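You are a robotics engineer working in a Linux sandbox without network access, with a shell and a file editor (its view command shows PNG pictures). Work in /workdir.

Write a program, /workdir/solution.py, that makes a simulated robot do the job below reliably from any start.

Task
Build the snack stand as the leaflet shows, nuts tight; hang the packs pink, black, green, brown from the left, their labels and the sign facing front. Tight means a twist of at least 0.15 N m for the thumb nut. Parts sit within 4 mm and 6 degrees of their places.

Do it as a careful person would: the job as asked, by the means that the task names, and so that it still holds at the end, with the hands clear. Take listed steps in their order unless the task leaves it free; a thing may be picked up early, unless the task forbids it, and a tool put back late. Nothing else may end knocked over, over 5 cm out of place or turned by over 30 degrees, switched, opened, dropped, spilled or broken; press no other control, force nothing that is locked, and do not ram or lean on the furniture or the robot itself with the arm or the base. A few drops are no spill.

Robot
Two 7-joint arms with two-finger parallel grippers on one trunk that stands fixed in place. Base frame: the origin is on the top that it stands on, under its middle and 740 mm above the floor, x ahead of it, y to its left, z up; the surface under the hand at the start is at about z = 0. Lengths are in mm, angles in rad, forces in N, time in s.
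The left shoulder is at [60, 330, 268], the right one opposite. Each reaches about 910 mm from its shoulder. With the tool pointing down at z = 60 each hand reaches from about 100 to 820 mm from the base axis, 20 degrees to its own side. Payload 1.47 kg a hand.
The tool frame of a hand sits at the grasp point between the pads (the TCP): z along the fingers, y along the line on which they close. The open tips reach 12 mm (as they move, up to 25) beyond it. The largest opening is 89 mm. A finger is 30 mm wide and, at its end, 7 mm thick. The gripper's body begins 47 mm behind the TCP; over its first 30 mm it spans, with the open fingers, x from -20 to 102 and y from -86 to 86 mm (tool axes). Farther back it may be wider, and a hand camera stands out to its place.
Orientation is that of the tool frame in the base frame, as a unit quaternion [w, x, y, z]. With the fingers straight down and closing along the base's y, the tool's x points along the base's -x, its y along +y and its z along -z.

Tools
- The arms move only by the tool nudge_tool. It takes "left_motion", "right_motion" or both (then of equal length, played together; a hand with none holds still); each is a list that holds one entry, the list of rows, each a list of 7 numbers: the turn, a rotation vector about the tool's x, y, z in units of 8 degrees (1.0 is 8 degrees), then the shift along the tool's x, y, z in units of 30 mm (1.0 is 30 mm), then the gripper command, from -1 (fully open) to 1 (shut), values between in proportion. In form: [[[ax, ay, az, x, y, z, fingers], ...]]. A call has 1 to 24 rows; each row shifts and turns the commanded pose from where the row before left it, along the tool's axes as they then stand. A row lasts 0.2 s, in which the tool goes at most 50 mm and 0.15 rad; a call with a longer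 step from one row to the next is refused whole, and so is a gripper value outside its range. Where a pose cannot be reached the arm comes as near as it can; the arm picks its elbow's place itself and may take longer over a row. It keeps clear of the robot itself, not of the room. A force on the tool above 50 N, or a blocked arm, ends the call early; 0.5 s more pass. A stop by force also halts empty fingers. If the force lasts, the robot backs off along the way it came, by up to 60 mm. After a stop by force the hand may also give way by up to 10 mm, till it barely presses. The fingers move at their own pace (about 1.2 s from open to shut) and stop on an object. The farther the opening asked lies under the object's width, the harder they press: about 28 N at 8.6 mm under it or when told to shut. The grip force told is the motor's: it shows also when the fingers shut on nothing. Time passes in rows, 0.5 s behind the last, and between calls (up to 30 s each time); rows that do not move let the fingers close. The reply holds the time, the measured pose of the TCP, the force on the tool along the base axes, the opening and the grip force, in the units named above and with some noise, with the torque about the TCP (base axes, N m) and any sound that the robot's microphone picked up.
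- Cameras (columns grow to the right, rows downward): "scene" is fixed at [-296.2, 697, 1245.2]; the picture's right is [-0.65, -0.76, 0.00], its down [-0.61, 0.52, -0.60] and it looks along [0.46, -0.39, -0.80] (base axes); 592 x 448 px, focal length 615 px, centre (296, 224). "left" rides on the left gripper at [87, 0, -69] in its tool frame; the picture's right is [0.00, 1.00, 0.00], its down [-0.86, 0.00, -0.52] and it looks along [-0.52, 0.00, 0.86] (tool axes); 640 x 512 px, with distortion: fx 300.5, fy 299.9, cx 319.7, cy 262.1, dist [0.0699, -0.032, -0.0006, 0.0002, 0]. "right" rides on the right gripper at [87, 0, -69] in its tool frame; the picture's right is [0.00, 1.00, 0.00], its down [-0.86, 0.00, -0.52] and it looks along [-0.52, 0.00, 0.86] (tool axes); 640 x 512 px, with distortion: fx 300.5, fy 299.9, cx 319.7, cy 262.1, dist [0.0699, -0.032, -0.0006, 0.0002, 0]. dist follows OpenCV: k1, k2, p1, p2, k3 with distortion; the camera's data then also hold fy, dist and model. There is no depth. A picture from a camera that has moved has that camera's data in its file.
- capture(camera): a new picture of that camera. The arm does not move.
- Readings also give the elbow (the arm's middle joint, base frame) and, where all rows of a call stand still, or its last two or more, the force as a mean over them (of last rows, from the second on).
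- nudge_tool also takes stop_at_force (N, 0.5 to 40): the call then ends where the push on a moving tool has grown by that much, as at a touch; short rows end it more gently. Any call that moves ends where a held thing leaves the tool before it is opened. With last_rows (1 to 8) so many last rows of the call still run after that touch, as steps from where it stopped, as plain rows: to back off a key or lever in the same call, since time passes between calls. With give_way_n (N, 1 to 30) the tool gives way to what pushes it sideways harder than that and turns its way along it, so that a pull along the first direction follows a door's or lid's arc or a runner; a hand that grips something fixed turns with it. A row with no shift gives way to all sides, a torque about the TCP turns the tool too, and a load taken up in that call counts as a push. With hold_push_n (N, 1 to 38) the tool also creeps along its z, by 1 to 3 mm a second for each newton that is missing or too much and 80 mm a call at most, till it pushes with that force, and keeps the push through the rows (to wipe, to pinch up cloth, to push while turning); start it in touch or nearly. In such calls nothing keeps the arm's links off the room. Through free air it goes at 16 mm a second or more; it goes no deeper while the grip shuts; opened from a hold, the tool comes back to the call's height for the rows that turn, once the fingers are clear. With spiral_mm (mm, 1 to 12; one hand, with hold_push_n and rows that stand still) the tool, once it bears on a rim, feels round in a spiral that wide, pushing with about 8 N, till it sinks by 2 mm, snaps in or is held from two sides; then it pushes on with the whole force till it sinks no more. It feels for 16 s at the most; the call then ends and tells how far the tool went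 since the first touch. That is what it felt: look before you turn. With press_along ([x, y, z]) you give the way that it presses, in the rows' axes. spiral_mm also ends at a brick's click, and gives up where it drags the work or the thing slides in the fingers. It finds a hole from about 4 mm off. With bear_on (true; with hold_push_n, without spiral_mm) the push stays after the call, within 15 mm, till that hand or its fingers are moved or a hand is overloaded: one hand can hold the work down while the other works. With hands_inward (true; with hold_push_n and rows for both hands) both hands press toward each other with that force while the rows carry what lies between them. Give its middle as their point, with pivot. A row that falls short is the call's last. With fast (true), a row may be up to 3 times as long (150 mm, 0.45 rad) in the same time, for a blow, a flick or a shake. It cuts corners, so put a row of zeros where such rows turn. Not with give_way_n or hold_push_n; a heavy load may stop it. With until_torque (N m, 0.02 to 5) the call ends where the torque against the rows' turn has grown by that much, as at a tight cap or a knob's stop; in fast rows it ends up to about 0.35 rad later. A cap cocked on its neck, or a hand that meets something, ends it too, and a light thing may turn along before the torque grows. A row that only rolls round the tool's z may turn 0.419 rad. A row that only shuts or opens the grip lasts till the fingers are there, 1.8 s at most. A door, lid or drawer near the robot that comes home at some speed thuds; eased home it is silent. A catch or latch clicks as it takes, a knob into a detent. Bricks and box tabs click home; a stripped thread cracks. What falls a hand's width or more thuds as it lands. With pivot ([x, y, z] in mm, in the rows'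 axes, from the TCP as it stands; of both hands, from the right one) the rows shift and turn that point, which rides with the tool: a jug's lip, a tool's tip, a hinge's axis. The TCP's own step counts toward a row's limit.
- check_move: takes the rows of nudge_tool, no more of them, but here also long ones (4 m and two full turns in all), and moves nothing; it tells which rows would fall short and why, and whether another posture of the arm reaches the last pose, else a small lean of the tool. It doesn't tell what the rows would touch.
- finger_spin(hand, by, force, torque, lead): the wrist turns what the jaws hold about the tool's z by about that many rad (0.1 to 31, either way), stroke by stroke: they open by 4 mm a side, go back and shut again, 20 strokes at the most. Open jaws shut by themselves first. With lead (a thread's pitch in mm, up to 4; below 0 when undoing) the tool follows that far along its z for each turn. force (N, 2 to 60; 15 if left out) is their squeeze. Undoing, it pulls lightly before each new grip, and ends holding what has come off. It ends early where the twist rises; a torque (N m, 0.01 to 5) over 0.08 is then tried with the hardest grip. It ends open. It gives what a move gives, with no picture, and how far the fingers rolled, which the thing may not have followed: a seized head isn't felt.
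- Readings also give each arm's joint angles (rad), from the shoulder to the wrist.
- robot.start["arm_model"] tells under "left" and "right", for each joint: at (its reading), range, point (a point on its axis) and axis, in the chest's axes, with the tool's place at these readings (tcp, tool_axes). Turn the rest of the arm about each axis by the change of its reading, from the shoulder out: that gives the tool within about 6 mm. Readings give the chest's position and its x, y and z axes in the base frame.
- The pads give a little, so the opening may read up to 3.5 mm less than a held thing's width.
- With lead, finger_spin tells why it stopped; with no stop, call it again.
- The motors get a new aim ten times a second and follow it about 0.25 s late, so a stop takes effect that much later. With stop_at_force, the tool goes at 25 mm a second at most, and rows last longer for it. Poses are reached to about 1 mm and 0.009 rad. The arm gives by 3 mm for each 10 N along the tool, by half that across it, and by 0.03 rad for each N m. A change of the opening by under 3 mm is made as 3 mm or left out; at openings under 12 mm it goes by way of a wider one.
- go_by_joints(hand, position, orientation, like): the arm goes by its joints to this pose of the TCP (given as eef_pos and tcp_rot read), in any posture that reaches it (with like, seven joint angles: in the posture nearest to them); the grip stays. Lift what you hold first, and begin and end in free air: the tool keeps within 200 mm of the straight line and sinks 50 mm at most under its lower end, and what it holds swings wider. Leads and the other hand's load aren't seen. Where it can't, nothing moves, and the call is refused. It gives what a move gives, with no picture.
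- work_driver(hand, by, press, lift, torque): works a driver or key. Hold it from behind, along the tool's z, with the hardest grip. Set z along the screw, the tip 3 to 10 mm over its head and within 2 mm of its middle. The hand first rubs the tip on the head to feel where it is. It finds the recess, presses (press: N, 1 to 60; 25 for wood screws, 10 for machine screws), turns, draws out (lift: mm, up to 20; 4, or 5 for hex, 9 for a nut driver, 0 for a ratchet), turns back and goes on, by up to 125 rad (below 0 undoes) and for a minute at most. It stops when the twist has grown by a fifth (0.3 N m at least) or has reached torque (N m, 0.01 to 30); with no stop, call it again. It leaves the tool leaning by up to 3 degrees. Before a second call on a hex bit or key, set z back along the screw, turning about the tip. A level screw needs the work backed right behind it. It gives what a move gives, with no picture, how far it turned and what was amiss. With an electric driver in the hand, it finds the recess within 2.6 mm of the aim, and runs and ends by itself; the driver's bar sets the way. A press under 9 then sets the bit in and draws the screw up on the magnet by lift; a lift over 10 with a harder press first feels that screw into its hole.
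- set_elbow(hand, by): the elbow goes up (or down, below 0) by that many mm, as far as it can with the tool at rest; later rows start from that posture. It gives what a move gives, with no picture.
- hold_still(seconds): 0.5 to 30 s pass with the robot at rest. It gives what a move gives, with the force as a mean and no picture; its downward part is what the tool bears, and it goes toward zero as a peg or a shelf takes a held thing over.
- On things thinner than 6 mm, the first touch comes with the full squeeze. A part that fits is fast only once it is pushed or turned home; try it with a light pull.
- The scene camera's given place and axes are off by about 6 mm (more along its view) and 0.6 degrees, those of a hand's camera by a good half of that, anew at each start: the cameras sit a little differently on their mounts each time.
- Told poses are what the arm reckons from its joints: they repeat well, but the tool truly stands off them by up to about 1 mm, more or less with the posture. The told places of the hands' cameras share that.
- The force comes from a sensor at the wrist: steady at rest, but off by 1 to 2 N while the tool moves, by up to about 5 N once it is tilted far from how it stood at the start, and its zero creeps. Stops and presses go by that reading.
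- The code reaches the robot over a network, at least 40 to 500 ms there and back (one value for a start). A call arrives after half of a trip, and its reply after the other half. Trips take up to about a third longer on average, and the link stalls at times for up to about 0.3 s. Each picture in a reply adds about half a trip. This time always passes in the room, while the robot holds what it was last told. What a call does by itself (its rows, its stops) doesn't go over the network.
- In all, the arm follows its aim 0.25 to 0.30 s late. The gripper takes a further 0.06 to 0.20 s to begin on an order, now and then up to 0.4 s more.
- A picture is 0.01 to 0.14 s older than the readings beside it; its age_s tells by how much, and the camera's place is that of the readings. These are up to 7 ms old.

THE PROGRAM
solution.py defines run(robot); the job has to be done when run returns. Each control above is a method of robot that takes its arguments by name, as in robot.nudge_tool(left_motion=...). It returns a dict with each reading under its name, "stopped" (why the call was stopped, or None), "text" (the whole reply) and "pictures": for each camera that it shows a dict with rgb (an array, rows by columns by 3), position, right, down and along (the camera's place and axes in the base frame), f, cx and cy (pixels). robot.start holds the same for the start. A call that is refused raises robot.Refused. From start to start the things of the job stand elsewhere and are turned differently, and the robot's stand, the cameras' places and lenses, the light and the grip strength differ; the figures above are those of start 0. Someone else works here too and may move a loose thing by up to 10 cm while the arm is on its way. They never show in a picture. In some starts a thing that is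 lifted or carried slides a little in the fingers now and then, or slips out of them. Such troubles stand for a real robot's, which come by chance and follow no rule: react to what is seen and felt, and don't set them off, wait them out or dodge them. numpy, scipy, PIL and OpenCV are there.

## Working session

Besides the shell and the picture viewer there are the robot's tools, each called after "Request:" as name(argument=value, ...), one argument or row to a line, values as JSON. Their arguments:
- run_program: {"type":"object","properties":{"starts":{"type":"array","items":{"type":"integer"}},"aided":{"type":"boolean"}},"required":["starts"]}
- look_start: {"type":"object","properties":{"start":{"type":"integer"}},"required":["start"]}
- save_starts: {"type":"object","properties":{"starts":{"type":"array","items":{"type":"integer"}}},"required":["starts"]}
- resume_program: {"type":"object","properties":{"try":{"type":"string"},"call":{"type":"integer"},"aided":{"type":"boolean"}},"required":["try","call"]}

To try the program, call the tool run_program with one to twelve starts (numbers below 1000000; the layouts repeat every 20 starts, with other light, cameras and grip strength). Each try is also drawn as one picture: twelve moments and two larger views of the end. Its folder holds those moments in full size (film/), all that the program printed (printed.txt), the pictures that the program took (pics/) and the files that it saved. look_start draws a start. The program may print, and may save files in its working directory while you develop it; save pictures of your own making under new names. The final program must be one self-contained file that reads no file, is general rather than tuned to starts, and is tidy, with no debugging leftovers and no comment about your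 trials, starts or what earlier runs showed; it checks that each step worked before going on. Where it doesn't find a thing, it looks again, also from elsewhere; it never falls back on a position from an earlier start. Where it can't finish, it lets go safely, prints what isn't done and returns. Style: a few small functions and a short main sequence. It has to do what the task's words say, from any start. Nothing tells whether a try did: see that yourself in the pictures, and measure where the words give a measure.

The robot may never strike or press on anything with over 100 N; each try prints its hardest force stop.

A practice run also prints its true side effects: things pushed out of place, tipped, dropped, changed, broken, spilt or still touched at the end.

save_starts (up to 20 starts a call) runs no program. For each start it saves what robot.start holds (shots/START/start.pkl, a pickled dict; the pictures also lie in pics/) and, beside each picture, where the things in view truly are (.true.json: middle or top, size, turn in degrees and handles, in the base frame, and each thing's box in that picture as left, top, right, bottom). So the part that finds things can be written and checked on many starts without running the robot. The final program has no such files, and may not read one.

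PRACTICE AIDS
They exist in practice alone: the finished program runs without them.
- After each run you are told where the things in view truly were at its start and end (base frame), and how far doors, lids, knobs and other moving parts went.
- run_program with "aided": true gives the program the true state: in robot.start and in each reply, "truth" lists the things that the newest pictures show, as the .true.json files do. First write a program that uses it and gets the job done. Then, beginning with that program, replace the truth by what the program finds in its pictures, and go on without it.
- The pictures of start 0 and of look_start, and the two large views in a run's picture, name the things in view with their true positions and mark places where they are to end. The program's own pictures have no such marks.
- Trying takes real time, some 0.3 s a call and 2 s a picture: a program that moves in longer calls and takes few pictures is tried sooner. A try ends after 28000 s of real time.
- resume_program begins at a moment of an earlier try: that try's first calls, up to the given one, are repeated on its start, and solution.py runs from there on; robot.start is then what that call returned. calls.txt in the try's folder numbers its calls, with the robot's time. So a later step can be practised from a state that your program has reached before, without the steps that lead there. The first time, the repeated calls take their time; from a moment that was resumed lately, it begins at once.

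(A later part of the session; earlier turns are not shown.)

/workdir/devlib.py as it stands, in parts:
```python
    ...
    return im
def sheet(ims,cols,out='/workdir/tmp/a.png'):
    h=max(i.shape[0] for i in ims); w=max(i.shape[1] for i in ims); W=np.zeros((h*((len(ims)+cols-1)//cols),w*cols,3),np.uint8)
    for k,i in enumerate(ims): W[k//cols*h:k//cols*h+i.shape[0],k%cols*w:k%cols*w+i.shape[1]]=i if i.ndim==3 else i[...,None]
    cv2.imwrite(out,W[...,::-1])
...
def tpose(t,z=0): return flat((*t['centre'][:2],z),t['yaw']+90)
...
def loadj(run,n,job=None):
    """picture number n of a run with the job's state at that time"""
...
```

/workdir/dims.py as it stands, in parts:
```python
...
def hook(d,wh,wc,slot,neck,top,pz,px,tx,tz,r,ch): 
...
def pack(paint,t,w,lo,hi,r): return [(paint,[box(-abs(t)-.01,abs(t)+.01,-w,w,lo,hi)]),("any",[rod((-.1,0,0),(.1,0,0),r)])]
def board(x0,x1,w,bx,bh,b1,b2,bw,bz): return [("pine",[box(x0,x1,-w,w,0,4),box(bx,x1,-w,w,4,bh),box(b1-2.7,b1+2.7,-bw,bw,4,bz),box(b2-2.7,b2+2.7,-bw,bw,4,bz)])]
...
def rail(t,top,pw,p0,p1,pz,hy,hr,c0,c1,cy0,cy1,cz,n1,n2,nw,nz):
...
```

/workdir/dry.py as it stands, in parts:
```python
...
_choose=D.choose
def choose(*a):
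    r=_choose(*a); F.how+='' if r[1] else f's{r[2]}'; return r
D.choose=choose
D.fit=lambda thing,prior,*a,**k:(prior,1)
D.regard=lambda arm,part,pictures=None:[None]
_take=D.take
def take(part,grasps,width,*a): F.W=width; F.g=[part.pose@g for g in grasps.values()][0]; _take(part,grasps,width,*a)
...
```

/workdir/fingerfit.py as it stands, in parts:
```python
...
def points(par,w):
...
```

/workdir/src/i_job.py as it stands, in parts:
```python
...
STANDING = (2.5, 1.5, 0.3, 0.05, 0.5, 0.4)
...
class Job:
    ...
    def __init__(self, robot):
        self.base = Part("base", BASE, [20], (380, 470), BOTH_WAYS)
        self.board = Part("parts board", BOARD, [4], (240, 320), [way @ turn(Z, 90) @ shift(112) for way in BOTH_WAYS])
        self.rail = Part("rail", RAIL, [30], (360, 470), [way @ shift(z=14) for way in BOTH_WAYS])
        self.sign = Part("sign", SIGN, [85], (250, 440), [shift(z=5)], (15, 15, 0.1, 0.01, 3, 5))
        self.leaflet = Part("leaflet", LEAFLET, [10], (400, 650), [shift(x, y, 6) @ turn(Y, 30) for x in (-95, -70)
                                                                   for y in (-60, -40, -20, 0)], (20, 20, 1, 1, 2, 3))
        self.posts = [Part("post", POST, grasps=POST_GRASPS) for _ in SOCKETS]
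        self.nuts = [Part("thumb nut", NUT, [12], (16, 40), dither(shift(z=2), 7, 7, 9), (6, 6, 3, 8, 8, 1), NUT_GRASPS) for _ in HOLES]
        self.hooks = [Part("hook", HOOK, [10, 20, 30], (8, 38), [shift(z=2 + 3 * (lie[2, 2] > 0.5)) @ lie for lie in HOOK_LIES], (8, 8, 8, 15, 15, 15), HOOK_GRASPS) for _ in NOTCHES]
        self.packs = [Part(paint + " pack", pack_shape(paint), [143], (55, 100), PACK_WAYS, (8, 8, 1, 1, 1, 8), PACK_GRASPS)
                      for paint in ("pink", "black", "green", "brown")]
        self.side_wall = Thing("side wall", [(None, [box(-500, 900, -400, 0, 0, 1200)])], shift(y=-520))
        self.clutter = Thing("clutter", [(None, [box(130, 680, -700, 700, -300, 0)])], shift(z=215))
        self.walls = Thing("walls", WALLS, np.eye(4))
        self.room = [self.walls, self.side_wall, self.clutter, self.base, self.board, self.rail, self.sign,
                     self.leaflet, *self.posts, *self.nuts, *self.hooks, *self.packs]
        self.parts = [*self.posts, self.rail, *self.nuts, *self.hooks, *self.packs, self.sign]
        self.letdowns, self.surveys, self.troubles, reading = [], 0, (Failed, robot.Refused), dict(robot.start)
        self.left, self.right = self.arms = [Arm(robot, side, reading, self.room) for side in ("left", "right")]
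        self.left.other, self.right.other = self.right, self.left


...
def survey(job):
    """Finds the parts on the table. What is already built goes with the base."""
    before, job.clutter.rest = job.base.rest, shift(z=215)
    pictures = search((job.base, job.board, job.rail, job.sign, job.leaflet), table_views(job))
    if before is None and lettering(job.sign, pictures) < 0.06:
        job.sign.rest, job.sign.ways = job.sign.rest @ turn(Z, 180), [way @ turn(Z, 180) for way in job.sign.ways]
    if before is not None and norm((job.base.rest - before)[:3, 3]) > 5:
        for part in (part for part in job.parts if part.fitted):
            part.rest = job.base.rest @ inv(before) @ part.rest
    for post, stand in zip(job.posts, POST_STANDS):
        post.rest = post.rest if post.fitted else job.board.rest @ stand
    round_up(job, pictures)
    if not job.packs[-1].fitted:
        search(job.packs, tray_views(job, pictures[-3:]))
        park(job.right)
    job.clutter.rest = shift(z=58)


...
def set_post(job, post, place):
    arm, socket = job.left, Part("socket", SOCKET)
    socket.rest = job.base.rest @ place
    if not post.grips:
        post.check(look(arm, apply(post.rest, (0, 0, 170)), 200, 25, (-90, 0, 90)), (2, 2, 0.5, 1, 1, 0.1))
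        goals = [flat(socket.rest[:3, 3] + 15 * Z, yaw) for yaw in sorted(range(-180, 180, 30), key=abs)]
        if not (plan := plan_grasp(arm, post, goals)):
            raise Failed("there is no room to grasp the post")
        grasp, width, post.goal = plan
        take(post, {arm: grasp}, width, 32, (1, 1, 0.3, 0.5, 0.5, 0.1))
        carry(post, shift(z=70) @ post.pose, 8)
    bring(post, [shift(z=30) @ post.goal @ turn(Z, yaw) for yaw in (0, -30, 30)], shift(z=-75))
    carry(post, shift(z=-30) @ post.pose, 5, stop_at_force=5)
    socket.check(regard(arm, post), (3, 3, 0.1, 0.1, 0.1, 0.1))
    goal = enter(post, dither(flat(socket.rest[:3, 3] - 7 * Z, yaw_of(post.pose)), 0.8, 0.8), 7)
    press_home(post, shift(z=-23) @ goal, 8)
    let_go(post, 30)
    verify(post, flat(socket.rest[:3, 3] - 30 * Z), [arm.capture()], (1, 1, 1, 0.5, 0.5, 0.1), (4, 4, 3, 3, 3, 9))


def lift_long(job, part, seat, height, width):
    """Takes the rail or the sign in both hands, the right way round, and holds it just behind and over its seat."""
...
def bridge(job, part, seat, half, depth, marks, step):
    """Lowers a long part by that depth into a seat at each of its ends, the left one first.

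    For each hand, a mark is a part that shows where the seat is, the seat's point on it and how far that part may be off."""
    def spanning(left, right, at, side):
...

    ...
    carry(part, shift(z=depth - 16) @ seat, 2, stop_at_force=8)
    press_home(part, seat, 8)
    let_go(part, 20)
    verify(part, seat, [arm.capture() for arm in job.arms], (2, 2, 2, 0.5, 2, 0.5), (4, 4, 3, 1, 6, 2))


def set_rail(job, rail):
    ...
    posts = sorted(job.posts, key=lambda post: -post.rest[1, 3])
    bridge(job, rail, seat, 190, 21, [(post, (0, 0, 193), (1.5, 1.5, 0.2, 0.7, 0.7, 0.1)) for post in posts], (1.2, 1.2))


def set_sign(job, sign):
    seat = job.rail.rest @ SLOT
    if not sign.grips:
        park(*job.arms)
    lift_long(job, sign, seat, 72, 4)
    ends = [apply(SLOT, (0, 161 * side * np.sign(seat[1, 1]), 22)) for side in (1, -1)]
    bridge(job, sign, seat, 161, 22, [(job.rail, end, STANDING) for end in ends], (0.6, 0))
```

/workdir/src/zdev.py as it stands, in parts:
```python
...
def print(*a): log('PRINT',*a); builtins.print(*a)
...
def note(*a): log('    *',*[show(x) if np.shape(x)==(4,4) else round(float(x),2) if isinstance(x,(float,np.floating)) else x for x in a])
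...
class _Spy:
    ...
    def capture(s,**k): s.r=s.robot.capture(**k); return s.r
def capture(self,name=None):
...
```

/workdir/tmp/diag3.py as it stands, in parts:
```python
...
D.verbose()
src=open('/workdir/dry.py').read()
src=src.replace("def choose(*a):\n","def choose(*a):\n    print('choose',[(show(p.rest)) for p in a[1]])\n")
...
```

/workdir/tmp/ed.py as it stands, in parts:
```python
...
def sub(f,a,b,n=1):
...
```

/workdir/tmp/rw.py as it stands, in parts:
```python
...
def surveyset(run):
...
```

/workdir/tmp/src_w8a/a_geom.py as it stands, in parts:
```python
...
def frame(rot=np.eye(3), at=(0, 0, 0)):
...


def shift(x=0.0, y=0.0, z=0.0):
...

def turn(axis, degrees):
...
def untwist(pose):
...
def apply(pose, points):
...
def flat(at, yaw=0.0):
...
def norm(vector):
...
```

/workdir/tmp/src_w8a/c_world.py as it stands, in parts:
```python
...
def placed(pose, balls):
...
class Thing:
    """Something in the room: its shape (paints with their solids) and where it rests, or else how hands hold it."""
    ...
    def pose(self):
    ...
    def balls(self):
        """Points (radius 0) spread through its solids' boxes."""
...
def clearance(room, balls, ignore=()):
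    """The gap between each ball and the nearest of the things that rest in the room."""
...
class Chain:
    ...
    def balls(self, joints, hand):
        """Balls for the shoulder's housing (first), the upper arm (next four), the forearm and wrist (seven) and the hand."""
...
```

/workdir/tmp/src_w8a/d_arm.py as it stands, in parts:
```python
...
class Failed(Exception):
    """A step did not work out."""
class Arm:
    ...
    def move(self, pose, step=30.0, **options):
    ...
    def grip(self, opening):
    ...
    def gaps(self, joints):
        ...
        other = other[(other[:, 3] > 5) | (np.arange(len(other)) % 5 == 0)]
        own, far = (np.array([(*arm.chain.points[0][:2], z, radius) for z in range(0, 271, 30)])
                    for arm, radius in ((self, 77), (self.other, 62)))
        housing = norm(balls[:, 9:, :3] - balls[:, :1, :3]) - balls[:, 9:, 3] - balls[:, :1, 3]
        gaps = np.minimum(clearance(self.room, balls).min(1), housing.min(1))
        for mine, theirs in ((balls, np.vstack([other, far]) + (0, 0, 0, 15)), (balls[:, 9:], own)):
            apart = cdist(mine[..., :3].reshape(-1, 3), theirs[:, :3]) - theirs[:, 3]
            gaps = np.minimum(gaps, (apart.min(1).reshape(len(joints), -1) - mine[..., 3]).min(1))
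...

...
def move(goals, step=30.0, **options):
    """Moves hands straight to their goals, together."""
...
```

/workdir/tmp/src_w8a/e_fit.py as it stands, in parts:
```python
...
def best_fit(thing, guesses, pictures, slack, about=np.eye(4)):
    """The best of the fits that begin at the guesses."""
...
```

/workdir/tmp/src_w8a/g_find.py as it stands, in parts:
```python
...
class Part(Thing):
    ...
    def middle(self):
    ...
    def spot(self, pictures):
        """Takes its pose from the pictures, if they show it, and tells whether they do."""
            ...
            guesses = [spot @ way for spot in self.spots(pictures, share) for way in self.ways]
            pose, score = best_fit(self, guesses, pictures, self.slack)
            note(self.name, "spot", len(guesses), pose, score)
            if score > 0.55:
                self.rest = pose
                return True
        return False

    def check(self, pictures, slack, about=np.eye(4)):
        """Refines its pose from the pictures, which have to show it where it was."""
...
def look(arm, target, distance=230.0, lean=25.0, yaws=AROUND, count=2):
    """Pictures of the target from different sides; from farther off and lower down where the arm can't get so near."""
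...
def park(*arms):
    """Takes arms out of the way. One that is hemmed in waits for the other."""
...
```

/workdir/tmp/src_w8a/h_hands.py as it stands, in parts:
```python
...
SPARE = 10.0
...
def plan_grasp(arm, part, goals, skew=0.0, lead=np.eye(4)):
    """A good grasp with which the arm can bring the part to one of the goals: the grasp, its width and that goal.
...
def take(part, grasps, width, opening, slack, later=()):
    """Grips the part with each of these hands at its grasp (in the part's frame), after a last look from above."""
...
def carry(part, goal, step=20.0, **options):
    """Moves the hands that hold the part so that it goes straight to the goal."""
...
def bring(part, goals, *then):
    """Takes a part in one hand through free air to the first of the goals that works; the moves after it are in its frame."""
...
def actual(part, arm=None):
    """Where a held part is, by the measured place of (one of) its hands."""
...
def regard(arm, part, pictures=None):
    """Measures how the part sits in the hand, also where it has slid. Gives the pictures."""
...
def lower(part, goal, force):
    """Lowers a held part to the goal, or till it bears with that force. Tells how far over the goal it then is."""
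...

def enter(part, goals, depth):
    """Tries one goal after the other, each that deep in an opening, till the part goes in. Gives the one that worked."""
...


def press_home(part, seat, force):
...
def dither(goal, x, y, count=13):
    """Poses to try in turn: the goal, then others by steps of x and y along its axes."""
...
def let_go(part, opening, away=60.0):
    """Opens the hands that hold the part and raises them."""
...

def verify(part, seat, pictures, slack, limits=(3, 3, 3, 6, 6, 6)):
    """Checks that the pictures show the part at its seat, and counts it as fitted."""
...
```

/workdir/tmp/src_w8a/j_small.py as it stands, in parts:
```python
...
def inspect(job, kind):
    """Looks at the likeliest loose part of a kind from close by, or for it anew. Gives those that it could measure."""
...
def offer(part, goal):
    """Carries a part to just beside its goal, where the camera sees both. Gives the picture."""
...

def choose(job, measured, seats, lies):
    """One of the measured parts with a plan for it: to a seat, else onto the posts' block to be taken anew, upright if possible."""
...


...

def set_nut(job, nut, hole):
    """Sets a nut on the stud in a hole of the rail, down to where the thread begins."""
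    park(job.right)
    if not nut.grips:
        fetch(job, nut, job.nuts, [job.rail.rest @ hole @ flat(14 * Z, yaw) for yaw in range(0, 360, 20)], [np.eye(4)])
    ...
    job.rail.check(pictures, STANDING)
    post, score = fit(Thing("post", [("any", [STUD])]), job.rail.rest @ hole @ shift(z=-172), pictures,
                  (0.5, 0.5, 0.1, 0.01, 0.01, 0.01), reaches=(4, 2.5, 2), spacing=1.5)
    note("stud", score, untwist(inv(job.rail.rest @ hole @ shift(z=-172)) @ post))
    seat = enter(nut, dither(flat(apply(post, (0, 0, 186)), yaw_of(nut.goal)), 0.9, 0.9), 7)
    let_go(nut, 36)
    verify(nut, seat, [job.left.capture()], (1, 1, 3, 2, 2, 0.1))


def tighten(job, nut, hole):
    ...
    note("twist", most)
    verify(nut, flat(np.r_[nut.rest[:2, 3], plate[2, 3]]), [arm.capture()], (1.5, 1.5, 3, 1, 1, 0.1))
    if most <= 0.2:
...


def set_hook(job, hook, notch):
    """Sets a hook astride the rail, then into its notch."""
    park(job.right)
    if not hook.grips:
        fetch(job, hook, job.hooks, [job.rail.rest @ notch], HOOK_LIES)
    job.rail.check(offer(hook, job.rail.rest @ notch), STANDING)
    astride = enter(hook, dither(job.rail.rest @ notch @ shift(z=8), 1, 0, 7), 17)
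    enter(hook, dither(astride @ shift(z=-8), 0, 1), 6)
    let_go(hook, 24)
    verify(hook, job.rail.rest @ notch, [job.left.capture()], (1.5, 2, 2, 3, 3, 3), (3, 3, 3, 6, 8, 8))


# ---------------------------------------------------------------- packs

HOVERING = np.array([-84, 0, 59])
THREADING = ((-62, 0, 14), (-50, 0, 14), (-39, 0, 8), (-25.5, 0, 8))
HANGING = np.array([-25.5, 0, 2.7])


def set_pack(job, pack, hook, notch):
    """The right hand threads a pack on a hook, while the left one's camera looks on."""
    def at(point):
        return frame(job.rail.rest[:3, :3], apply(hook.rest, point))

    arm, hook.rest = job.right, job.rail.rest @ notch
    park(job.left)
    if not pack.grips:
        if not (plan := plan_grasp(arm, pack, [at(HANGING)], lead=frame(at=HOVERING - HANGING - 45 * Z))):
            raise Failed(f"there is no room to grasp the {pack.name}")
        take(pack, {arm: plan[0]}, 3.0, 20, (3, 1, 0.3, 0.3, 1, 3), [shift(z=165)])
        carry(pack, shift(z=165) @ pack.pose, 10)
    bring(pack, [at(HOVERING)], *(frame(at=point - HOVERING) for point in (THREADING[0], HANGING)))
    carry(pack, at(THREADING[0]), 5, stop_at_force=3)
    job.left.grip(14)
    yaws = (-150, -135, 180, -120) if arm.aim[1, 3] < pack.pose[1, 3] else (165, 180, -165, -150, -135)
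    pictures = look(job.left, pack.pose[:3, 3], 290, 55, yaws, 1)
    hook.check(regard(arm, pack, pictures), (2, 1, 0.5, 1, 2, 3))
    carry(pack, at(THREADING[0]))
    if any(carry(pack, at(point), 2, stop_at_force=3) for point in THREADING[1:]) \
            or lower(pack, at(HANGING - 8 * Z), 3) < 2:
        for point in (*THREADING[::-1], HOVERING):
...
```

```bash
cd /workdir; cp -r src tmp/src_w9a; cat tmp/ed.py; cat > tmp/e1.py <<'E'
import sys; sys.path.insert(0,'/workdir/tmp')
from ed import *
# column model
sub('d_arm','''        own, far = (np.array([(*arm.chain.points[0][:2], z, radius) for z in range(0, 271, 30)])
                    for arm, radius in ((self, 77), (self.other, 62)))
        housing = norm(balls[:, 9:, :3] - balls[:, :1, :3]) - balls[:, 9:, 3] - balls[:, :1, 3]
        gaps = np.minimum(clearance(self.room, balls).min(1), housing.min(1))
        for mine, theirs in ((balls, np.vstack([other, far]) + (0, 0, 0, 15)), (balls[:, 9:], own)):
''','''        own, far = (np.array([(*arm.chain.points[0][:2], z, 84 if z < 100 else 77) for z in range(0, 271, 30)])
                    for arm in (self, self.other))
        housing = norm(balls[:, 9:, :3] - balls[:, :1, :3]) - balls[:, 9:, 3] - balls[:, :1, 3] - 16
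        gaps = np.minimum(clearance(self.room, balls).min(1), housing.min(1))
        for mine, theirs in ((balls, np.vstack([other + (0, 0, 0, 15), far])), (balls[:, 9:], own)):
''')
# verify with second looks
s=open('/workdir/src/h_hands.py').read()
s=s[:s.index('def verify(')]+'''def verify(part, seat, arms, slack, limits=(3, 3, 3, 6, 6, 6)):
    """Checks that pictures show the part at its seat, if need be from other sides, and counts it as fitted."""
    part.fitted = False
    for attempt in range(3):
        part.rest, yaws = seat, np.array(AROUND) + 30 * attempt
        pictures = look(arms[0], part.middle, 280, 45, yaws) if attempt else [arm.capture() for arm in arms]
        with contextlib.suppress(Failed):
            part.check(pictures, slack)
            if (np.abs(untwist(inv(seat) @ part.rest)) < limits).all():
                part.fitted = True
                return
    raise Failed(f"the {part.name} doesn't sit as it should")
'''
open('/workdir/src/h_hands.py','w').write(s)
sub('h_hands','''def enter(part, goals, depth):''','''def feel_height(part, rest):
    """Lowers a part onto something where it would have that pose at rest. The touch tells how deep it sits in the hand."""
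    (arm, _), = part.grips.items()
    error = lower(part, shift(z=-4) @ rest, 3) - 4
    note("felt", error)
    part.grips[arm] = inv(arm.here) @ shift(z=-error) @ actual(part)


def enter(part, goals, depth):''')
sub('i_job','flat(socket.rest[:3, 3] - 30 * Z), [arm.capture()],','flat(socket.rest[:3, 3] - 30 * Z), [arm],')
sub('i_job','''    """Lowers a long part by that depth into a seat at each of its ends, the left one first.
''','''    """Lowers a long part by that depth into a seat at each of its ends, the left one first. Gives its pose there.
''')
sub('i_job','''    press_home(part, seat, 8)
    let_go(part, 20)
    verify(part, seat, [arm.capture() for arm in job.arms], (2, 2, 2, 0.5, 2, 0.5), (4, 4, 3, 1, 6, 2))
''','''    press_home(part, seat, 8)
    return seat
''')
sub('i_job','''    bridge(job, rail, seat, 190, 21, [(post, (0, 0, 193), (1.5, 1.5, 0.2, 0.7, 0.7, 0.1)) for post in posts], (1.2, 1.2))
''','''    marks = [(post, (0, 0, 193), (1.5, 1.5, 0.2, 0.7, 0.7, 0.1)) for post in posts]
    seat = bridge(job, rail, seat, 190, 21, marks, (1.2, 1.2))
    let_go(rail, 20)
    verify(rail, seat, job.arms, (2, 2, 2, 0.5, 2, 0.5), (4, 4, 3, 1, 6, 2))
''')
s=open('/workdir/src/i_job.py').read()
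s=s[:s.index('def set_sign(')]+'''def set_sign(job, sign):
    """Sets the sign in the clips, leaning on their backs. Once there it stays: the loose stand would come up with it."""
    seat = job.rail.rest @ SLOT
    if sign.grips or norm((sign.rest - seat)[:3, 3]) > 20:
        park(*(arm for arm in job.arms if not sign.grips))
        lift_long(job, sign, seat, 72, 4)
        ends = [apply(SLOT, (0, 161 * side * np.sign(seat[1, 1]), 22)) for side in (1, -1)]
        seat = bridge(job, sign, seat, 161, 22, [(job.rail, end, STANDING) for end in ends], (0.6, 0))
        carry(sign, sign.pose @ turn(Y, 3), 2, stop_at_force=4)
        let_go(sign, 20)
    verify(sign, seat @ turn(Y, 1.5), job.arms, (0.2, 1, 0.2, 0.03, 2, 0.05), (4, 4, 3, 1, 6, 2))
'''
open('/workdir/src/i_job.py','w').write(s)
sub('j_small','verify(nut, seat, [job.left.capture()],','verify(nut, seat, [job.left],')
sub('j_small','plate[2, 3]]), [arm.capture()],','plate[2, 3]]), [arm],')
s=open('/workdir/src/j_small.py').read()
a,b=s.index('def choose('),s.index('def set_nut(')
s=s[:a]+'''def choose(job, arm, measured, seats, lies):
    """One of the measured parts with a plan for it: to a seat, else onto the posts' block to be taken anew, upright if possible."""
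    small = job.nuts + job.hooks + [job.walls]
    for skew, aim, part in itertools.product((0, 7, -7, 14, -14), ("seat", "upright", "lying"), measured):
        stops = [job.board.rest @ shift(z=30) @ lie for lie in lies]
        stops = [stop for stop in stops if clearance(small, placed(stop, part.balls()), [part]).min() > 3]
        goals = {"seat": seats if skew == 0 and arm is job.left else [], "upright": [stop for stop in stops if stop[2, 2] > 0.9],
                 "lying": [stop for stop in stops if stop[1, 2] > 0.8 and (part.middle[2] < 33 or part.rest[1, 2] < 0.7)]}[aim]
        if goals and (plan := plan_grasp(arm, part, goals, skew)):
            note("plan", arm.side, aim, skew, plan[1], part.rest @ plan[0], plan[2] @ plan[0])
            return part, aim == "seat", skew, plan
    return None


def fetch(job, part, kind, seats, lies):
    """Takes a loose part of a kind in the left hand so that it can go to one of the seats, and notes that seat as its goal.

    What lies too near the left arm's foot is first set out by the right hand."""
    for _ in range(4):
        park(job.right)
        measured = inspect(job, kind)
        for arm in job.arms:
            park(arm.other)
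            arm.grip(part.grasps[0][1] + SPARE)
            if choice := choose(job, arm, measured, seats, lies):
                break
        else:
            job.letdowns += [other.middle for other in measured]
            raise Failed(f"there is no room to grasp a {part.name}")
        chosen, direct, skew, (grasp, width, part.goal) = choice
        part.rest, chosen.rest = chosen.rest, part.rest
        take(part, {arm: grasp @ turn(Z, skew)}, width, width + SPARE, (2, 2, 0.1, 1, 1, 3))
        part.grips[arm] = inv(grasp)
        carry(part, shift(z=24) @ part.pose, 4)
        arm.move(shift(z=max(30, 115 - arm.aim[2, 3])) @ arm.aim)
        if direct:
            return
        offer(part, part.goal)
        carry(part, shift(z=15) @ part.goal)
        lower(part, part.goal, 2.5)
        let_go(part, width + SPARE)
    raise Failed(f"the {part.name} can't be turned as needed")


'''+s[b:]
a=s.index('def set_hook(')
s=s[:a]+'''def set_hook(job, hook, notch):
    """Sets a hook astride the rail beside its notch, then into the notch."""
    if not hook.grips:
        fetch(job, hook, job.hooks, [job.rail.rest @ notch], HOOK_LIES)
    job.rail.check(offer(hook, job.rail.rest @ notch), STANDING)
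    beside = shift(0, -5 * np.sign(notch[1, 3]), 6)
    astride = enter(hook, dither(job.rail.rest @ notch @ beside @ shift(z=4), 1, 0, 7), 15) @ shift(z=-4)
    feel_height(hook, astride)
    carry(hook, shift(z=3) @ hook.pose)
    enter(hook, dither(astride @ inv(beside), 0, 1), 6)
    let_go(hook, 24)
    verify(hook, job.rail.rest @ notch, [job.left], (1.5, 2, 2, 3, 3, 3), (3, 3, 3, 6, 8, 8))


# ---------------------------------------------------------------- packs

HOVERING = np.array([-84, 0, 59])
THREADING = ((-62, 0, 14), (-50, 0, 14), (-39, 0, 8), (-25.5, 0, 8))
HANGING = np.array([-25.5, 0, 2.7])


def watch(job, pack, hook):
    """Measures a pack in the right hand and its hook with the left hand's camera, from behind the stand if it gets there."""
    yaws = np.array((-150, -135, 180, -120) if job.right.aim[1, 3] < pack.pose[1, 3] else (165, 180, -165, -150, -135))
    behind = yaws if job.rail.rest[0, 0] > 0 else 180 - yaws
    job.left.grip(14)
    pictures = regard(job.right, pack, look(job.left, pack.pose[:3, 3], 290, 55, np.r_[behind, 180 - behind], 1))
    with contextlib.suppress(Failed):  # from the front, the pack hides the hook
        hook.check(pictures, (2, 1, 0.5, 1, 2, 3))


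def set_pack(job, pack, hook, notch):
    """The right hand threads a pack on a hook, unless it hangs there already."""
    def at(point):
        return frame(job.rail.rest[:3, :3], apply(hook.rest, point))

    arm, hook.rest = job.right, job.rail.rest @ notch
    if not pack.grips and norm((pack.rest - at(HANGING))[:3, 3]) > 25:
        park(job.left)
        if not (plan := plan_grasp(arm, pack, [at(HANGING)], lead=frame(at=HOVERING - HANGING - 45 * Z))):
            raise Failed(f"there is no room to grasp the {pack.name}")
        take(pack, {arm: plan[0]}, 3.0, 20, (3, 1, 0.3, 0.3, 1, 3), [shift(z=165)])
        carry(pack, shift(z=165) @ pack.pose, 10)
    if pack.grips:
        park(job.left)
        bring(pack, [at(HOVERING)], *(frame(at=point - HOVERING) for point in (THREADING[0], HANGING)))
        carry(pack, at(THREADING[0]), 5, stop_at_force=3)
        watch(job, pack, hook)
        carry(pack, at(THREADING[0]))
        if any(carry(pack, at(point), 2, stop_at_force=3) for point in THREADING[1:]) \\
                or lower(pack, at(HANGING - 8 * Z), 3) < 2:
            for point in (*THREADING[::-1], HOVERING):
                carry(pack, at(point))
            raise Failed(f"the {pack.name} missed its hook")
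        let_go(pack, 14)
    verify(pack, at(HANGING), [job.left], (6, 2, 2, 4, 4, 6), (15, 6, 5, 12, 12, 25))
'''
open('/workdir/src/j_small.py','w').write(s)
sub('j_small','''    park(job.right)
    if not nut.grips:''','''    if not nut.grips:''')
sub('j_small','''    post, score = fit(Thing("post", [("any", [STUD])]), job.rail.rest @ hole @ shift(z=-172), pictures,
                  (0.5, 0.5, 0.1, 0.01, 0.01, 0.01), reaches=(4, 2.5, 2), spacing=1.5)
    note("stud", score, untwist(inv(job.rail.rest @ hole @ shift(z=-172)) @ post))
''','''    post, _ = fit(Thing("post", [("any", [STUD])]), job.rail.rest @ hole @ shift(z=-172), pictures,
                  (0.5, 0.5, 0.1, 0.01, 0.01, 0.01), reaches=(4, 2.5, 2), spacing=1.5)
''')
E
python3 tmp/e1.py
```

```text
import sys
def sub(f,a,b,n=1):
    p='/workdir/src/'+f; s=open(p).read()
    assert s.count(a)>=1,(f,a[:60]); assert n==0 or s.count(a)==n,(f,a[:60],s.count(a))
    open(p,'w').write(s.replace(a,b))
def between(f,start,end,b):
    p='/workdir/src/'+f; s=open(p).read(); i=s.index(start); j=s.index(end,i) if end else len(s)
    open(p,'w').write(s[:i]+b+s[j:])Traceback (most recent call last):
  File "/workdir/tmp/e1.py", line 4, in <module>
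    sub('d_arm','''        own, far = (np.array([(*arm.chain.points[0][:2], z, radius) for z in range(0, 271, 30)])
    ~~~^^^^^^^^^^^^^^^^^^^^^^^^^^^^^^^^^^^^^^^^^^^^^^^^^^^^^^^^^^^^^^^^^^^^^^^^^^^^^^^^^^^^^^^^^^^^^^^^^^^^^^^^^^^^
                        for arm, radius in ((self, 77), (self.other, 62)))
                        ^^^^^^^^^^^^^^^^^^^^^^^^^^^^^^^^^^^^^^^^^^^^^^^^^^
    ...<7 lines>...
            for mine, theirs in ((balls, np.vstack([other + (0, 0, 0, 15), far])), (balls[:, 9:], own)):
            ^^^^^^^^^^^^^^^^^^^^^^^^^^^^^^^^^^^^^^^^^^^^^^^^^^^^^^^^^^^^^^^^^^^^^^^^^^^^^^^^^^^^^^^^^^^^
    ''')
    ^^^^
  File "/workdir/tmp/ed.py", line 3, in sub
    p='/workdir/src/'+f; s=open(p).read()
                           ~~~~^^^
FileNotFoundError: [Errno 2] No such file or directory: '/workdir/src/d_arm'
```

```bash
cd /workdir; sed -i "s#p='/workdir/src/'+f;#p='/workdir/src/'+f+('' if f.endswith('.py') else '.py');#" tmp/ed.py; python3 tmp/e1.py; diff -rq src tmp/src_w9a; grep -n "D.choose\|def choose" dry.py
```

```text
Files src/d_arm.py and tmp/src_w9a/d_arm.py differ
Files src/h_hands.py and tmp/src_w9a/h_hands.py differ
Files src/i_job.py and tmp/src_w9a/i_job.py differ
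Files src/j_small.py and tmp/src_w9a/j_small.py differ
35:_choose=D.choose
36:def choose(*a):
38:D.choose=choose
```

```bash
cd /workdir; cat > tmp/e1.py <<'E'
import sys; sys.path.insert(0,'/workdir/tmp')
from ed import *
sub('g_find','''            pose, score = best_fit(self, guesses, pictures, self.slack)
            note(self.name, "spot", len(guesses), pose, score)
            if score > 0.55:
                self.rest = pose
                return True
''','''            pose, score = best_fit(self, guesses, pictures, self.slack)
            note(self.name, "spot", len(guesses), pose, score)
            if score > 0.55:
                self.rest, _ = best_fit(self, [pose @ inv(self.ways[0]) @ way for way in self.ways[:2]] + [pose], pictures, self.slack)
                return True
''')
sub('i_job','''[way @ shift(z=14) for way in BOTH_WAYS])''','''[shift(0, y, 14) @ way for y in (0, -20, 20) for way in BOTH_WAYS])''')
E
python3 tmp/e1.py; cat > tmp/t.py <<'E'
import sys; sys.path.insert(0,'/workdir/tmp')
from rw import *
import devlib
runs=sorted(r.split('/')[-2] for r in glob.glob('/workdir/runs/03[23]_*/state_s0.pkl'))
for run in runs[int(sys.argv[1])::2]:
    job,P=surveyset(run); T=[t for p in P for t in p.r['truth'] if 'notched' in t['name']][0]
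    true=tpose(T,14)@shift(-6); t0=time.time(); J=Job(devlib._R)
    for p in P: p.screens=[s for s in p.screens if s[0] is None]
    out=[]
    for name in('rail','base','board','sign','leaflet'):
        part=getattr(J,name); ok=part.spot(P); ref=true if name=='rail' else getattr(job,name).rest
        out.append(f"{name} {untwist(inv(ref)@part.rest)[[0,1,5]].round(1) if ok else None}")
    sc=[fit(J.rail,J.rail.rest@w,P,LEVEL)[1] for w in BOTH_WAYS]
    print(run,*out,np.round(sc,2),f'{time.time()-t0:.0f}s',flush=True)
E
(./py tmp/t.py 0 > tmp/d0.txt & ./py tmp/t.py 1 > tmp/d1.txt; wait; cat tmp/d0.txt tmp/d1.txt) | sed -E 's/\[ +/[/g; s/ +/ /g'
```

```text
032_start142 rail [0.2 0. 0.5] base [0. 0. -0.] board [-0. -0. -0.] sign [-0.2 0. -0. ] leaflet [-0.1 -0. -0. ] [0.88 0.82] 7s
032_start146 rail [-0.5 0.3 0. ] base [0. 0. 0.] board [-0. 0. 0.] sign [0. -0.1 -0. ] leaflet [0. -0. -0.] [0.89 0.81] 6s
032_start148 rail [0. -0.4 0.3] base [-0. 0. -0.] board [-0. -0. 0.] sign [-0.1 -0.2 -0.1] leaflet [0.4 0.1 -0. ] [0.85 0.8 ] 7s
032_start151 rail [-1. 2.2 -0.4] base [0. -0. -0.] board [0. -0. 0.] sign [-0.4 1.7 -0.1] leaflet [-0.3 -0.1 -0. ] [0.88 0.81] 6s
032_start154 rail [0.4 0.3 0.2] base [0. 0. 0.] board [0. -0. -0.] sign [-0.1 -0.1 -0. ] leaflet [-0. -0. -0.] [0.87 0.8 ] 5s
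033_start161 rail [-0.1 0.5 0.1] base [-0. 0. 0.] board [-0. -0. -0.] sign [0. -0. -0.] leaflet [-0.2 -0. 0. ] [0.88 0.77] 5s
033_start166 rail [-0.2 0.7 0.1] base [0. 0. 0.] board [-0. -0. 0.] sign [-0. 0. 0.] leaflet [-0. -0. 0.] [0.9 0.82] 6s
033_start168 rail [0. -1.3 0.1] base [-0. 0. 0.] board [-0. -0. -0.] sign [-0. 0. -0.] leaflet [0.5 0. -0. ] [0.85 0.78] 6s
033_start170 rail [-0.6 0.2 -0. ] base [0. -0. -0.] board [0. -0. -0.] sign [-0. 0. 0.] leaflet [0.7 0.1 -0. ] [0.9 0.83] 6s
033_start173 rail [-0.1 -0.1 0. ] base [0. -0. -0.] board [0. -0. 0.] sign [-0. -0. -0.] leaflet [0.5 0.1 0. ] [0.81 0.75] 6s
033_start177 rail [0.3 0.9 0.2] base [0. -0. -0.] board [0. -0. -0.] sign [-0. 0. -0.] leaflet [0. 0. 0.] [0.9 0.79] 6s
032_start143 rail [0.4 0.4 0.5] base [0. -0. -0.] board [-0. 0. 0.] sign [-0.2 0. 0.1] leaflet [0.2 0. 0. ] [0.84 0.78] 6s
032_start147 rail [-0. 0.6 -0.4] base [-0. 0. -0.] board [-0. -0. -0.] sign [0. -0.1 -0. ] leaflet [0.1 0. -0. ] [0.84 0.78] 6s
032_start149 rail [-0.1 0.1 -0.3] base [0. -0. -0.] board [0. -0. -0.] sign [-0.5 0.3 -0.2] leaflet [-0. -0. 0.] [0.87 0.8 ] 6s
032_start152 rail [-0.6 -0.3 0.1] base [-0. 0. 0.] board [0. 0. 0.] sign [0.1 5.3 -0.8] leaflet [0. 0. 0.] [0.85 0.79] 7s
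033_start160 rail [0.4 0.2 0.1] base [0. -0. 0.] board [-0. -0. 0.] sign [-0. 0. 0.] leaflet [-0.1 -0. -0. ] [0.89 0.82] 5s
033_start162 rail [0.8 -1.3 0.5] base [-0. -0. 0.] board [-0. 0. 0.] sign [0. -0. 0.] leaflet [-0.4 -0.1 0. ] [0.84 0.79] 5s
033_start167 rail [0.3 -0. -0.4] base [-0. 0. -0.] board [0. -0. 0.] sign [-0. 0. -0.] leaflet [0.1 0. -0. ] [0.85 0.78] 5s
033_start169 rail [0.4 0.4 -0.3] base [0. -0. -0.] board [-0. -0. -0.] sign [-0. -0. 0.] leaflet [-0.2 -0. 0. ] [0.87 0.79] 6s
033_start171 rail [-0.4 0.2 -0.3] base [-0. 0. -0.] board [0. -0. 0.] sign [-0.5 11.1 0.1] leaflet [-0.1 -0. -0. ] [0.91 0.84] 6s
033_start174 rail [-0.2 -1. 0.1] base [-0. -0. 0.] board [-0. -0. -0.] sign [-0. 0. -0.] leaflet [0. 0. 0.] [0.82 0.76] 6s
```

```bash
cd /workdir; python3 - <<'E'
import sys; sys.path.insert(0,'/workdir/tmp')
from ed import *
sub('g_find','''                self.rest, _ = best_fit(self, [pose @ inv(self.ways[0]) @ way for way in self.ways[:2]] + [pose], pictures, self.slack)
''','''                rivals = [pose @ inv(self.ways[0]) @ way for way in self.ways[:2]]
                self.rest, _ = best_fit(self, rivals, pictures, self.slack)
''')
E
cat > tmp/t.py <<'E'
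import sys; sys.path.insert(0,'/workdir/tmp')
from rw import *
import devlib
runs=sorted(r.split('/')[-2] for r in glob.glob('/workdir/runs/03[23]_*/state_s0.pkl'))
for run in runs[int(sys.argv[1])::2]:
    job,P=surveyset(run); T=[t for p in P for t in p.r['truth'] if 'stand sign' in t['name']][0]
    true=tpose(T,5); t0=time.time(); J=Job(devlib._R)
    if true[0,0]<0: true=true@turn(Z,180)
    for p in P: p.screens=[s for s in p.screens if s[0] is None]
    out=[f"old {untwist(inv(true)@job.sign.rest)[[0,1,5]].round(1)}"]
    for ways in([shift(z=5)],[shift(0,y,5) for y in(0,-15,15,-30,30)]):
        part=J.sign; part.ways=ways; ok=part.spot(P)
        out.append(f"{untwist(inv(true)@part.rest)[[0,1,5]].round(1) if ok else None} {fit(part,part.rest,P,part.slack)[1]:.2f}")
    print(run,*out,f"true {fit(part,true,P,part.slack)[1]:.2f}",flush=True)
E
(./py tmp/t.py 0 > tmp/d0.txt & ./py tmp/t.py 1 > tmp/d1.txt; wait; cat tmp/d0.txt tmp/d1.txt) | sed -E 's/\[ +/[/g; s/ +/ /g'
```

```text
032_start142 old [1.1 0.1 0.5] [0.9 0.1 0.5] 0.77 [0.9 0. 0.5] 0.77 true 0.76
032_start146 old [-0. 0.2 -0. ] [0. 0.1 -0. ] 0.69 [0.1 0.1 -0. ] 0.68 true 0.69
032_start148 old [2.1 -0.9 0.5] [1.9 -1.1 0.4] 0.71 [1.9 -1.1 0.4] 0.71 true 0.70
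032_start151 old [0.7 -0.3 -0.4] [0.3 1.5 -0.5] 0.65 [0.3 1.5 -0.5] 0.65 true 0.65
032_start154 old [2.1 0.8 0.2] [2. 0.7 0.2] 0.75 [2.1 0.7 0.2] 0.75 true 0.75
033_start161 old [1.5 -0.4 0.3] [1.5 -0.5 0.3] 0.76 [1.5 -0.4 0.3] 0.76 true 0.76
033_start166 old [0.3 0.6 0. ] [0.3 0.7 0. ] 0.71 [0.3 0.6 0. ] 0.71 true 0.71
033_start168 old [1.3 -1.4 0.1] [1.3 -1.4 0.1] 0.68 [1.3 -1.4 0.1] 0.68 true 0.68
033_start170 old [1.1 0.5 -0.1] [1.1 0.5 -0.1] 0.77 [1.1 0.5 -0.1] 0.77 true 0.77
033_start173 old [1.4 -0.1 0. ] [1.4 -0.1 0. ] 0.75 [1.4 -0.1 0. ] 0.75 true 0.75
033_start177 old [1.5 -2.3 -0.2] [1.5 -2.3 -0.2] 0.76 [1.5 -2.3 -0.2] 0.76 true 0.77
032_start143 old [2.8 0.7 0.4] [2.6 0.7 0.5] 0.71 [2.6 0.7 0.5] 0.71 true 0.71
032_start147 old [0.5 0.7 -0.4] [0.5 0.6 -0.4] 0.74 [0.5 0.6 -0.4] 0.74 true 0.75
032_start149 old [2.1 -1.2 -0.1] [1.6 -0.9 -0.4] 0.75 [1.6 -1. -0.4] 0.75 true 0.75
032_start152 old [0.1 -6.1 0.7] [0.2 -0.8 -0.1] 0.68 [0.2 -0.8 -0.1] 0.68 true 0.68
033_start160 old [2.1 0.2 0.1] [2.1 0.2 0.1] 0.84 [2.1 0.2 0.1] 0.84 true 0.84
033_start162 old [1.3 -1.6 0.5] [1.3 -1.6 0.5] 0.76 [1.3 -1.6 0.5] 0.76 true 0.76
033_start167 old [0.9 -0. -0.5] [0.9 -0. -0.5] 0.75 [0.9 -0.1 -0.5] 0.75 true 0.75
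033_start169 old [2.3 1.1 -0.3] [2.3 1.1 -0.3] 0.74 [2.3 1.1 -0.3] 0.74 true 0.74
033_start171 old [2.2 -10.8 -0.2] [1.8 0.3 -0.1] 0.70 [-0.5 0.7 -0.3] 0.70 true 0.70
033_start174 old [1.5 -0.7 0.1] [1.5 -0.7 0.1] 0.73 [1.5 -0.7 0.1] 0.73 true 0.73
```

```bash
cd /workdir; cat > tmp/t.py <<'E'
from devlib import *
import re
for run in (160,161,162,166,167,168,171,177):
    L=open(f'runs/033_start{run}/log.txt').read().split('-- step 15')[1].split('* home')[1]
    ns=[int(n) for n in re.findall(r'#(\d+) picture',L)[:2]]
    P=[loadj(f'033_start{run}',n) for n in ns]; job=P[0].job; sign=job.sign; seat=job.rail.rest@SLOT@turn(Y,1.5)
    T=[t for t in P[0].r['truth']+P[1].r['truth'] if 'stand sign' in t['name']][0]
    pose,sc=fit(sign,seat,P,(0.2,1,0.2,0.03,2,0.05),np.eye(4),(10,6,4,2.5,2))
    print(run,ns,round(sc,2),untwist(inv(seat)@pose).round(1),T['tilt'],(apply(pose,sign.core)-T['centre']).round(1))
E
./py tmp/t.py; python3 - <<'E'
s=open('/workdir/dry.py').read()
s=s.replace("r=_choose(*a); F.how+='' if r[1] else f's{r[2]}'; return r","r=_choose(*a); F.how+=f'no{a[1].side[0]}' if r is None else '' if r[1] else f's{a[1].side[0]}{r[2]}'; return r")
s=s.replace("D.regard=lambda arm,part,pictures=None:[None]","D.regard=lambda arm,part,pictures=None:[None]\nD.feel_height=lambda *a:None")
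open('/workdir/dry.py','w').write(s)
E
./dryall all
```

```text
160 [526, 527] 0.7 [ 0.3  0.9  0.  -0.  -2.3 -0. ] 2 [ 0.1  1.2 -0.5]
161 [583, 584] 0.71 [-0.1 -0.   0.   0.  -2.6 -0. ] 2 [-0.   0.2 -0.2]
162 [569, 570] 0.68 [ 0.1 -0.1 -0.  -0.   2.2 -0.1] 3 [ 0.5 -1.2  0.6]
166 [580, 581] 0.7 [ 0.3  0.1 -0.   0.  -4.3 -0.1] 4 [-0.2 -0.3 -0.6]
167 [512, 513] 0.72 [ 0.7  0.2  0.   0.   2.  -0.1] 2 [-0.3  0.3 -0.4]
168 [490, 491] 0.62 [ 0.5  0.  -0.  -0.  -3.9 -0. ] 4 [-0.1 -0.4 -0.1]
171 [545, 546] 0.69 [-0.   0.8 -0.  -0.   2.4 -0.1] 4 [-0.4 -0.4 -0.3]
177 [508, 509] 0.76 [ 0.1 -0.6  0.  -0.  -2.1 -0.1] 1 [-0.5  0.3  0.3]
0 0:L0 14post 1:L0 8othe 2:L0 2sign 3:L-0 1wall slack0.09 4:L8 1rail slack0.05 5:L8 99 6:L8 99 7:L0 3part slack0.06 8:L6 2part 9:L9 2part slack0.08 10:sl0sl0L0 2part 11:L-0 2rail slack0.05 12:L-10 2rail slack0.05 13:L-0 2rail 14:L-0 2rail 15:L0 42base 44s
1 0:L-0 14post 1:L-0 31othe 2:L-0 11post 3:L8 -1rail slack0.04 4:L-0 1part slack0.08 5:L-0 99 6:L-0 99 7:L0 2part slack0.04 8:L0 2part slack0.04 9:sl0sl0L0 1part slack0.08 10:L0 3rail 11:L-0 2rail 12:L-0 2rail slack0.06 13:L-0 2rail 14:L-0 2rail slack0.08 15:L0 42base 32s
2 0:L-0 14post 1:L-0 42base 2:L0 2sign 3:L-0 2part 4:L-4 1part slack0.06 5:L-4 99 6:L-4 99 7:L-0 0part 8:L0 3part 9:L0 3part 10:L0 1leaf 11:L-0 2rail 12:L-0 2rail 13:L-0 2rail 14:L-0 2rail 15:L0 42base 28s
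3 0:L-0 14post slack0.09 1:L-0 42base 2:L0 1sign 3:L4 1part slack0.05 4:L-0 2part slack0.04 5:L-0 99 6:L-0 99 7:L42 2wall 8:L0 3part 9:L0 2part 10:L0 2part 11:L-0 2rail 12:L-0 2rail slack0.08 13:L-0 2rail 14:L-0 2rail 15:L0 42base 20s
4 0:L0 14post 1:L0 42base 2:L0 2sign 3:L10 1part slack0.08 4:L-0 2part slack0.06 5:L-0 99 6:L-0 99 7:L-0 2part 8:sl0L-0 2part 9:L13 4rail slack0.08 10:L0 3part 11:L-0 2rail 12:L-0 2rail 13:L-0 2rail 14:L-0 2rail 15:L0 42base 23s
5 0:L-0 14post 1:L-0 42base 2:L0 2sign 3:L-15 1part slack0.07 4:L8 1part slack0.07 5:L8 99 6:L8 99 7:sl0L45 2part slack0.04 8:L0 3part slack0.05 9:sl0L0 2part 10:sl0L0 2part 11:L-0 2rail 12:L-5 2rail slack0.04 13:L-0 2rail 14:L-0 2rail 15:L0 27side 55s
6 0:L0 14post 1:L0 42base 2:L0 2sign 3:L4 1part slack0.06 4:L8 1part slack0.04 5:L8 99 6:L8 99 7:L0 2part slack0.06 8:L0 2part slack0.06 9:L0 3part 10:L0 2part 11:L-0 2rail 12:FAILED the right hand can't reach the black pack 
    from [210.  74. 266.] [ 1.02 -0.15  0.18  2.09  0.03  1.2   2.64] gap [30.] [] raised 3
    to [ 201. -364.  198.] z[ 0.04  0.26 -0.97] postures 19 plain 9 choices 0 [-50. -47. -55. -30. -41. -11.  -9.  -5.   7.   7.   7.   7.   7.   7.   7.   5.   7. -62. -69.] 12s
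7 0:L-0 14post 1:L-0 30othe 2:L0 2sign 3:L24 2part slack0.05 4:L-24 1rail slack0.04 5:L-24 99 6:L-24 99 7:L0 3part slack0.04 8:L0 2rail slack0.07 9:L0 3part 10:L-0 2leaf 11:L-0 2rail 12:L-10 2rail slack0.04 13:L-0 2rail 14:L-0 2rail 15:L0 35side 17s
8 0:L-0 14post 1:L1 42base 2:L0 2sign 3:L-8 1part slack0.06 4:L4 1part slack0.04 5:L4 99 6:L4 99 7:L0 3part 8:L0 2part 9:L-0 4rail 10:L0 2part 11:L-0 2rail 12:L-0 2rail 13:L-0 2rail 14:L-0 2rail 15:L0 42base 26s
9 0:L0 14post 1:L0 36othe 2:L0 1sign 3:L-15 -2part slack0.09 4:L4 1part slack0.07 5:L4 99 6:L4 99 7:L15 1rail slack0.05 8:L0 2part slack0.04 9:L0 2part 10:sl7L40 2part 11:L-0 2rail 12:L-10 2rail slack0.06 13:L-0 2rail 14:L-0 2rail 15:L0 42base 24s
10 0:L-0 14post 1:L-0 27othe 2:L0 1sign 3:L-0 1part slack0.09 4:L8 1part slack0.04 5:L8 99 6:L8 99 7:L0 2part slack0.04 8:L0 2part slack0.05 9:L0 2part 10:L0 2part 11:L-0 2rail slack0.08 12:L20 2rail slack0.05 13:L-0 2rail 14:L-0 2rail slack0.08 15:L0 42base 18s
11 0:L-0 14post 1:L-0 8othe 2:L0 1sign 3:L8 -1rail slack0.06 5:L8 99 6:L8 99 7:L-15 2rail slack0.05 8:L0 3part 9:L0 2part 10:sl0L0 2wall slack0.09 11:L-0 2rail 12:L-0 2rail slack0.09 13:L-0 2rail 14:L-0 2rail 15:L0 42base 27s
12 0:L0 14post 1:L0 42base 2:L0 2sign 3:L4 1part slack0.08 4:L4 1part slack0.06 5:L4 99 6:L4 99 7:L0 3part 8:L0 3part 9:L0 3part 10:L0 3part 11:L-0 2rail 12:L-10 2rail slack0.04 13:L-0 2rail 14:L-0 2rail 15:L0 12side 21s
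13 0:L-0 14post 1:L-0 38othe 2:L0 1sign 3:nolnorNOROOML8 -1rail slack0.05 4:FAILED there is no room to grasp a thumb nut 
    from [160. 330. 600.] [-0.01 -0.65  0.    1.34  0.    2.45  1.04] gap [42.] [] raised 0
    to [160. 330. 600.] z[-0. -0. -1.] postures 9 plain 9 choices 9 [-0.01 -0.65  0.    1.34  0.    2.45  1.04] [] raised 0 147s
14 0:L-0 6othe 1:L-0 42base 2:L-0 1sign 3:L8 1part slack0.06 4:L-8 1part slack0.07 5:L-8 99 6:L-8 99 7:L1 1rail slack0.04 8:L0 4rail 9:L42 2wall 10:L0 3part 11:L-0 2rail 12:L-0 2rail slack0.04 13:L-0 1othe 14:L-0 2rail 15:L-0 42base 38s
15 0:L-0 14post 1:L-0 42base 2:L0 1sign 3:L10 1part slack0.06 4:L4 1part slack0.04 5:L4 99 6:L4 99 7:L0 2part slack0.04 8:L0 4part 9:sl0sl0L0 2part 10:L-0 3rail slack0.09 11:L-0 2rail 12:L-5 2rail slack0.04 13:L-0 2rail 14:L-0 2rail 15:L0 42base 28s
16 0:L-0 14post 1:L-0 42base 2:L0 2sign 3:L-0 2part slack0.07 4:L4 1part 5:L4 99 6:L4 99 7:L-0 3rail slack0.07 8:L0 2part 9:L0 2part 10:L0 2part 11:L-0 2rail 12:L-0 2rail 13:L-0 2rail 14:L-0 2rail 15:L0 42base 29s
17 0:L0 14post 1:L0 42base 2:L-0 11post 3:L-0 1part slack0.07 4:L4 1part slack0.05 5:L4 99 6:L4 99 7:L-1 2rail 8:L0 2part 9:L0 2part 10:L0 1leaf 11:L-0 2rail 12:L-0 2rail slack0.09 13:L-0 2rail 14:L-0 2rail 15:L0 42base 25s
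18 0:L0 14post 1:L-1 42base 2:L0 1sign 3:L0 2part 4:L4 1part slack0.04 5:L4 99 6:L4 99 7:L-30 1rail 8:L0 2part 9:L0 2part 10:L0 2part 11:L-0 2rail 13:L-0 2rail 14:L-0 2rail 15:L0 42base 18s
19 0:L-0 12wall 1:L-0 42base 2:L0 1sign 3:L12 2part slack0.08 4:L4 1part slack0.05 5:L4 99 6:L4 99 7:L-0 3rail slack0.06 8:L0 3part 9:L5 1rail 10:L0 3part 11:L-0 2rail 12:L-0 2rail slack0.06 13:L-0 2rail 14:L-0 2rail 15:L0 7side 20s
```

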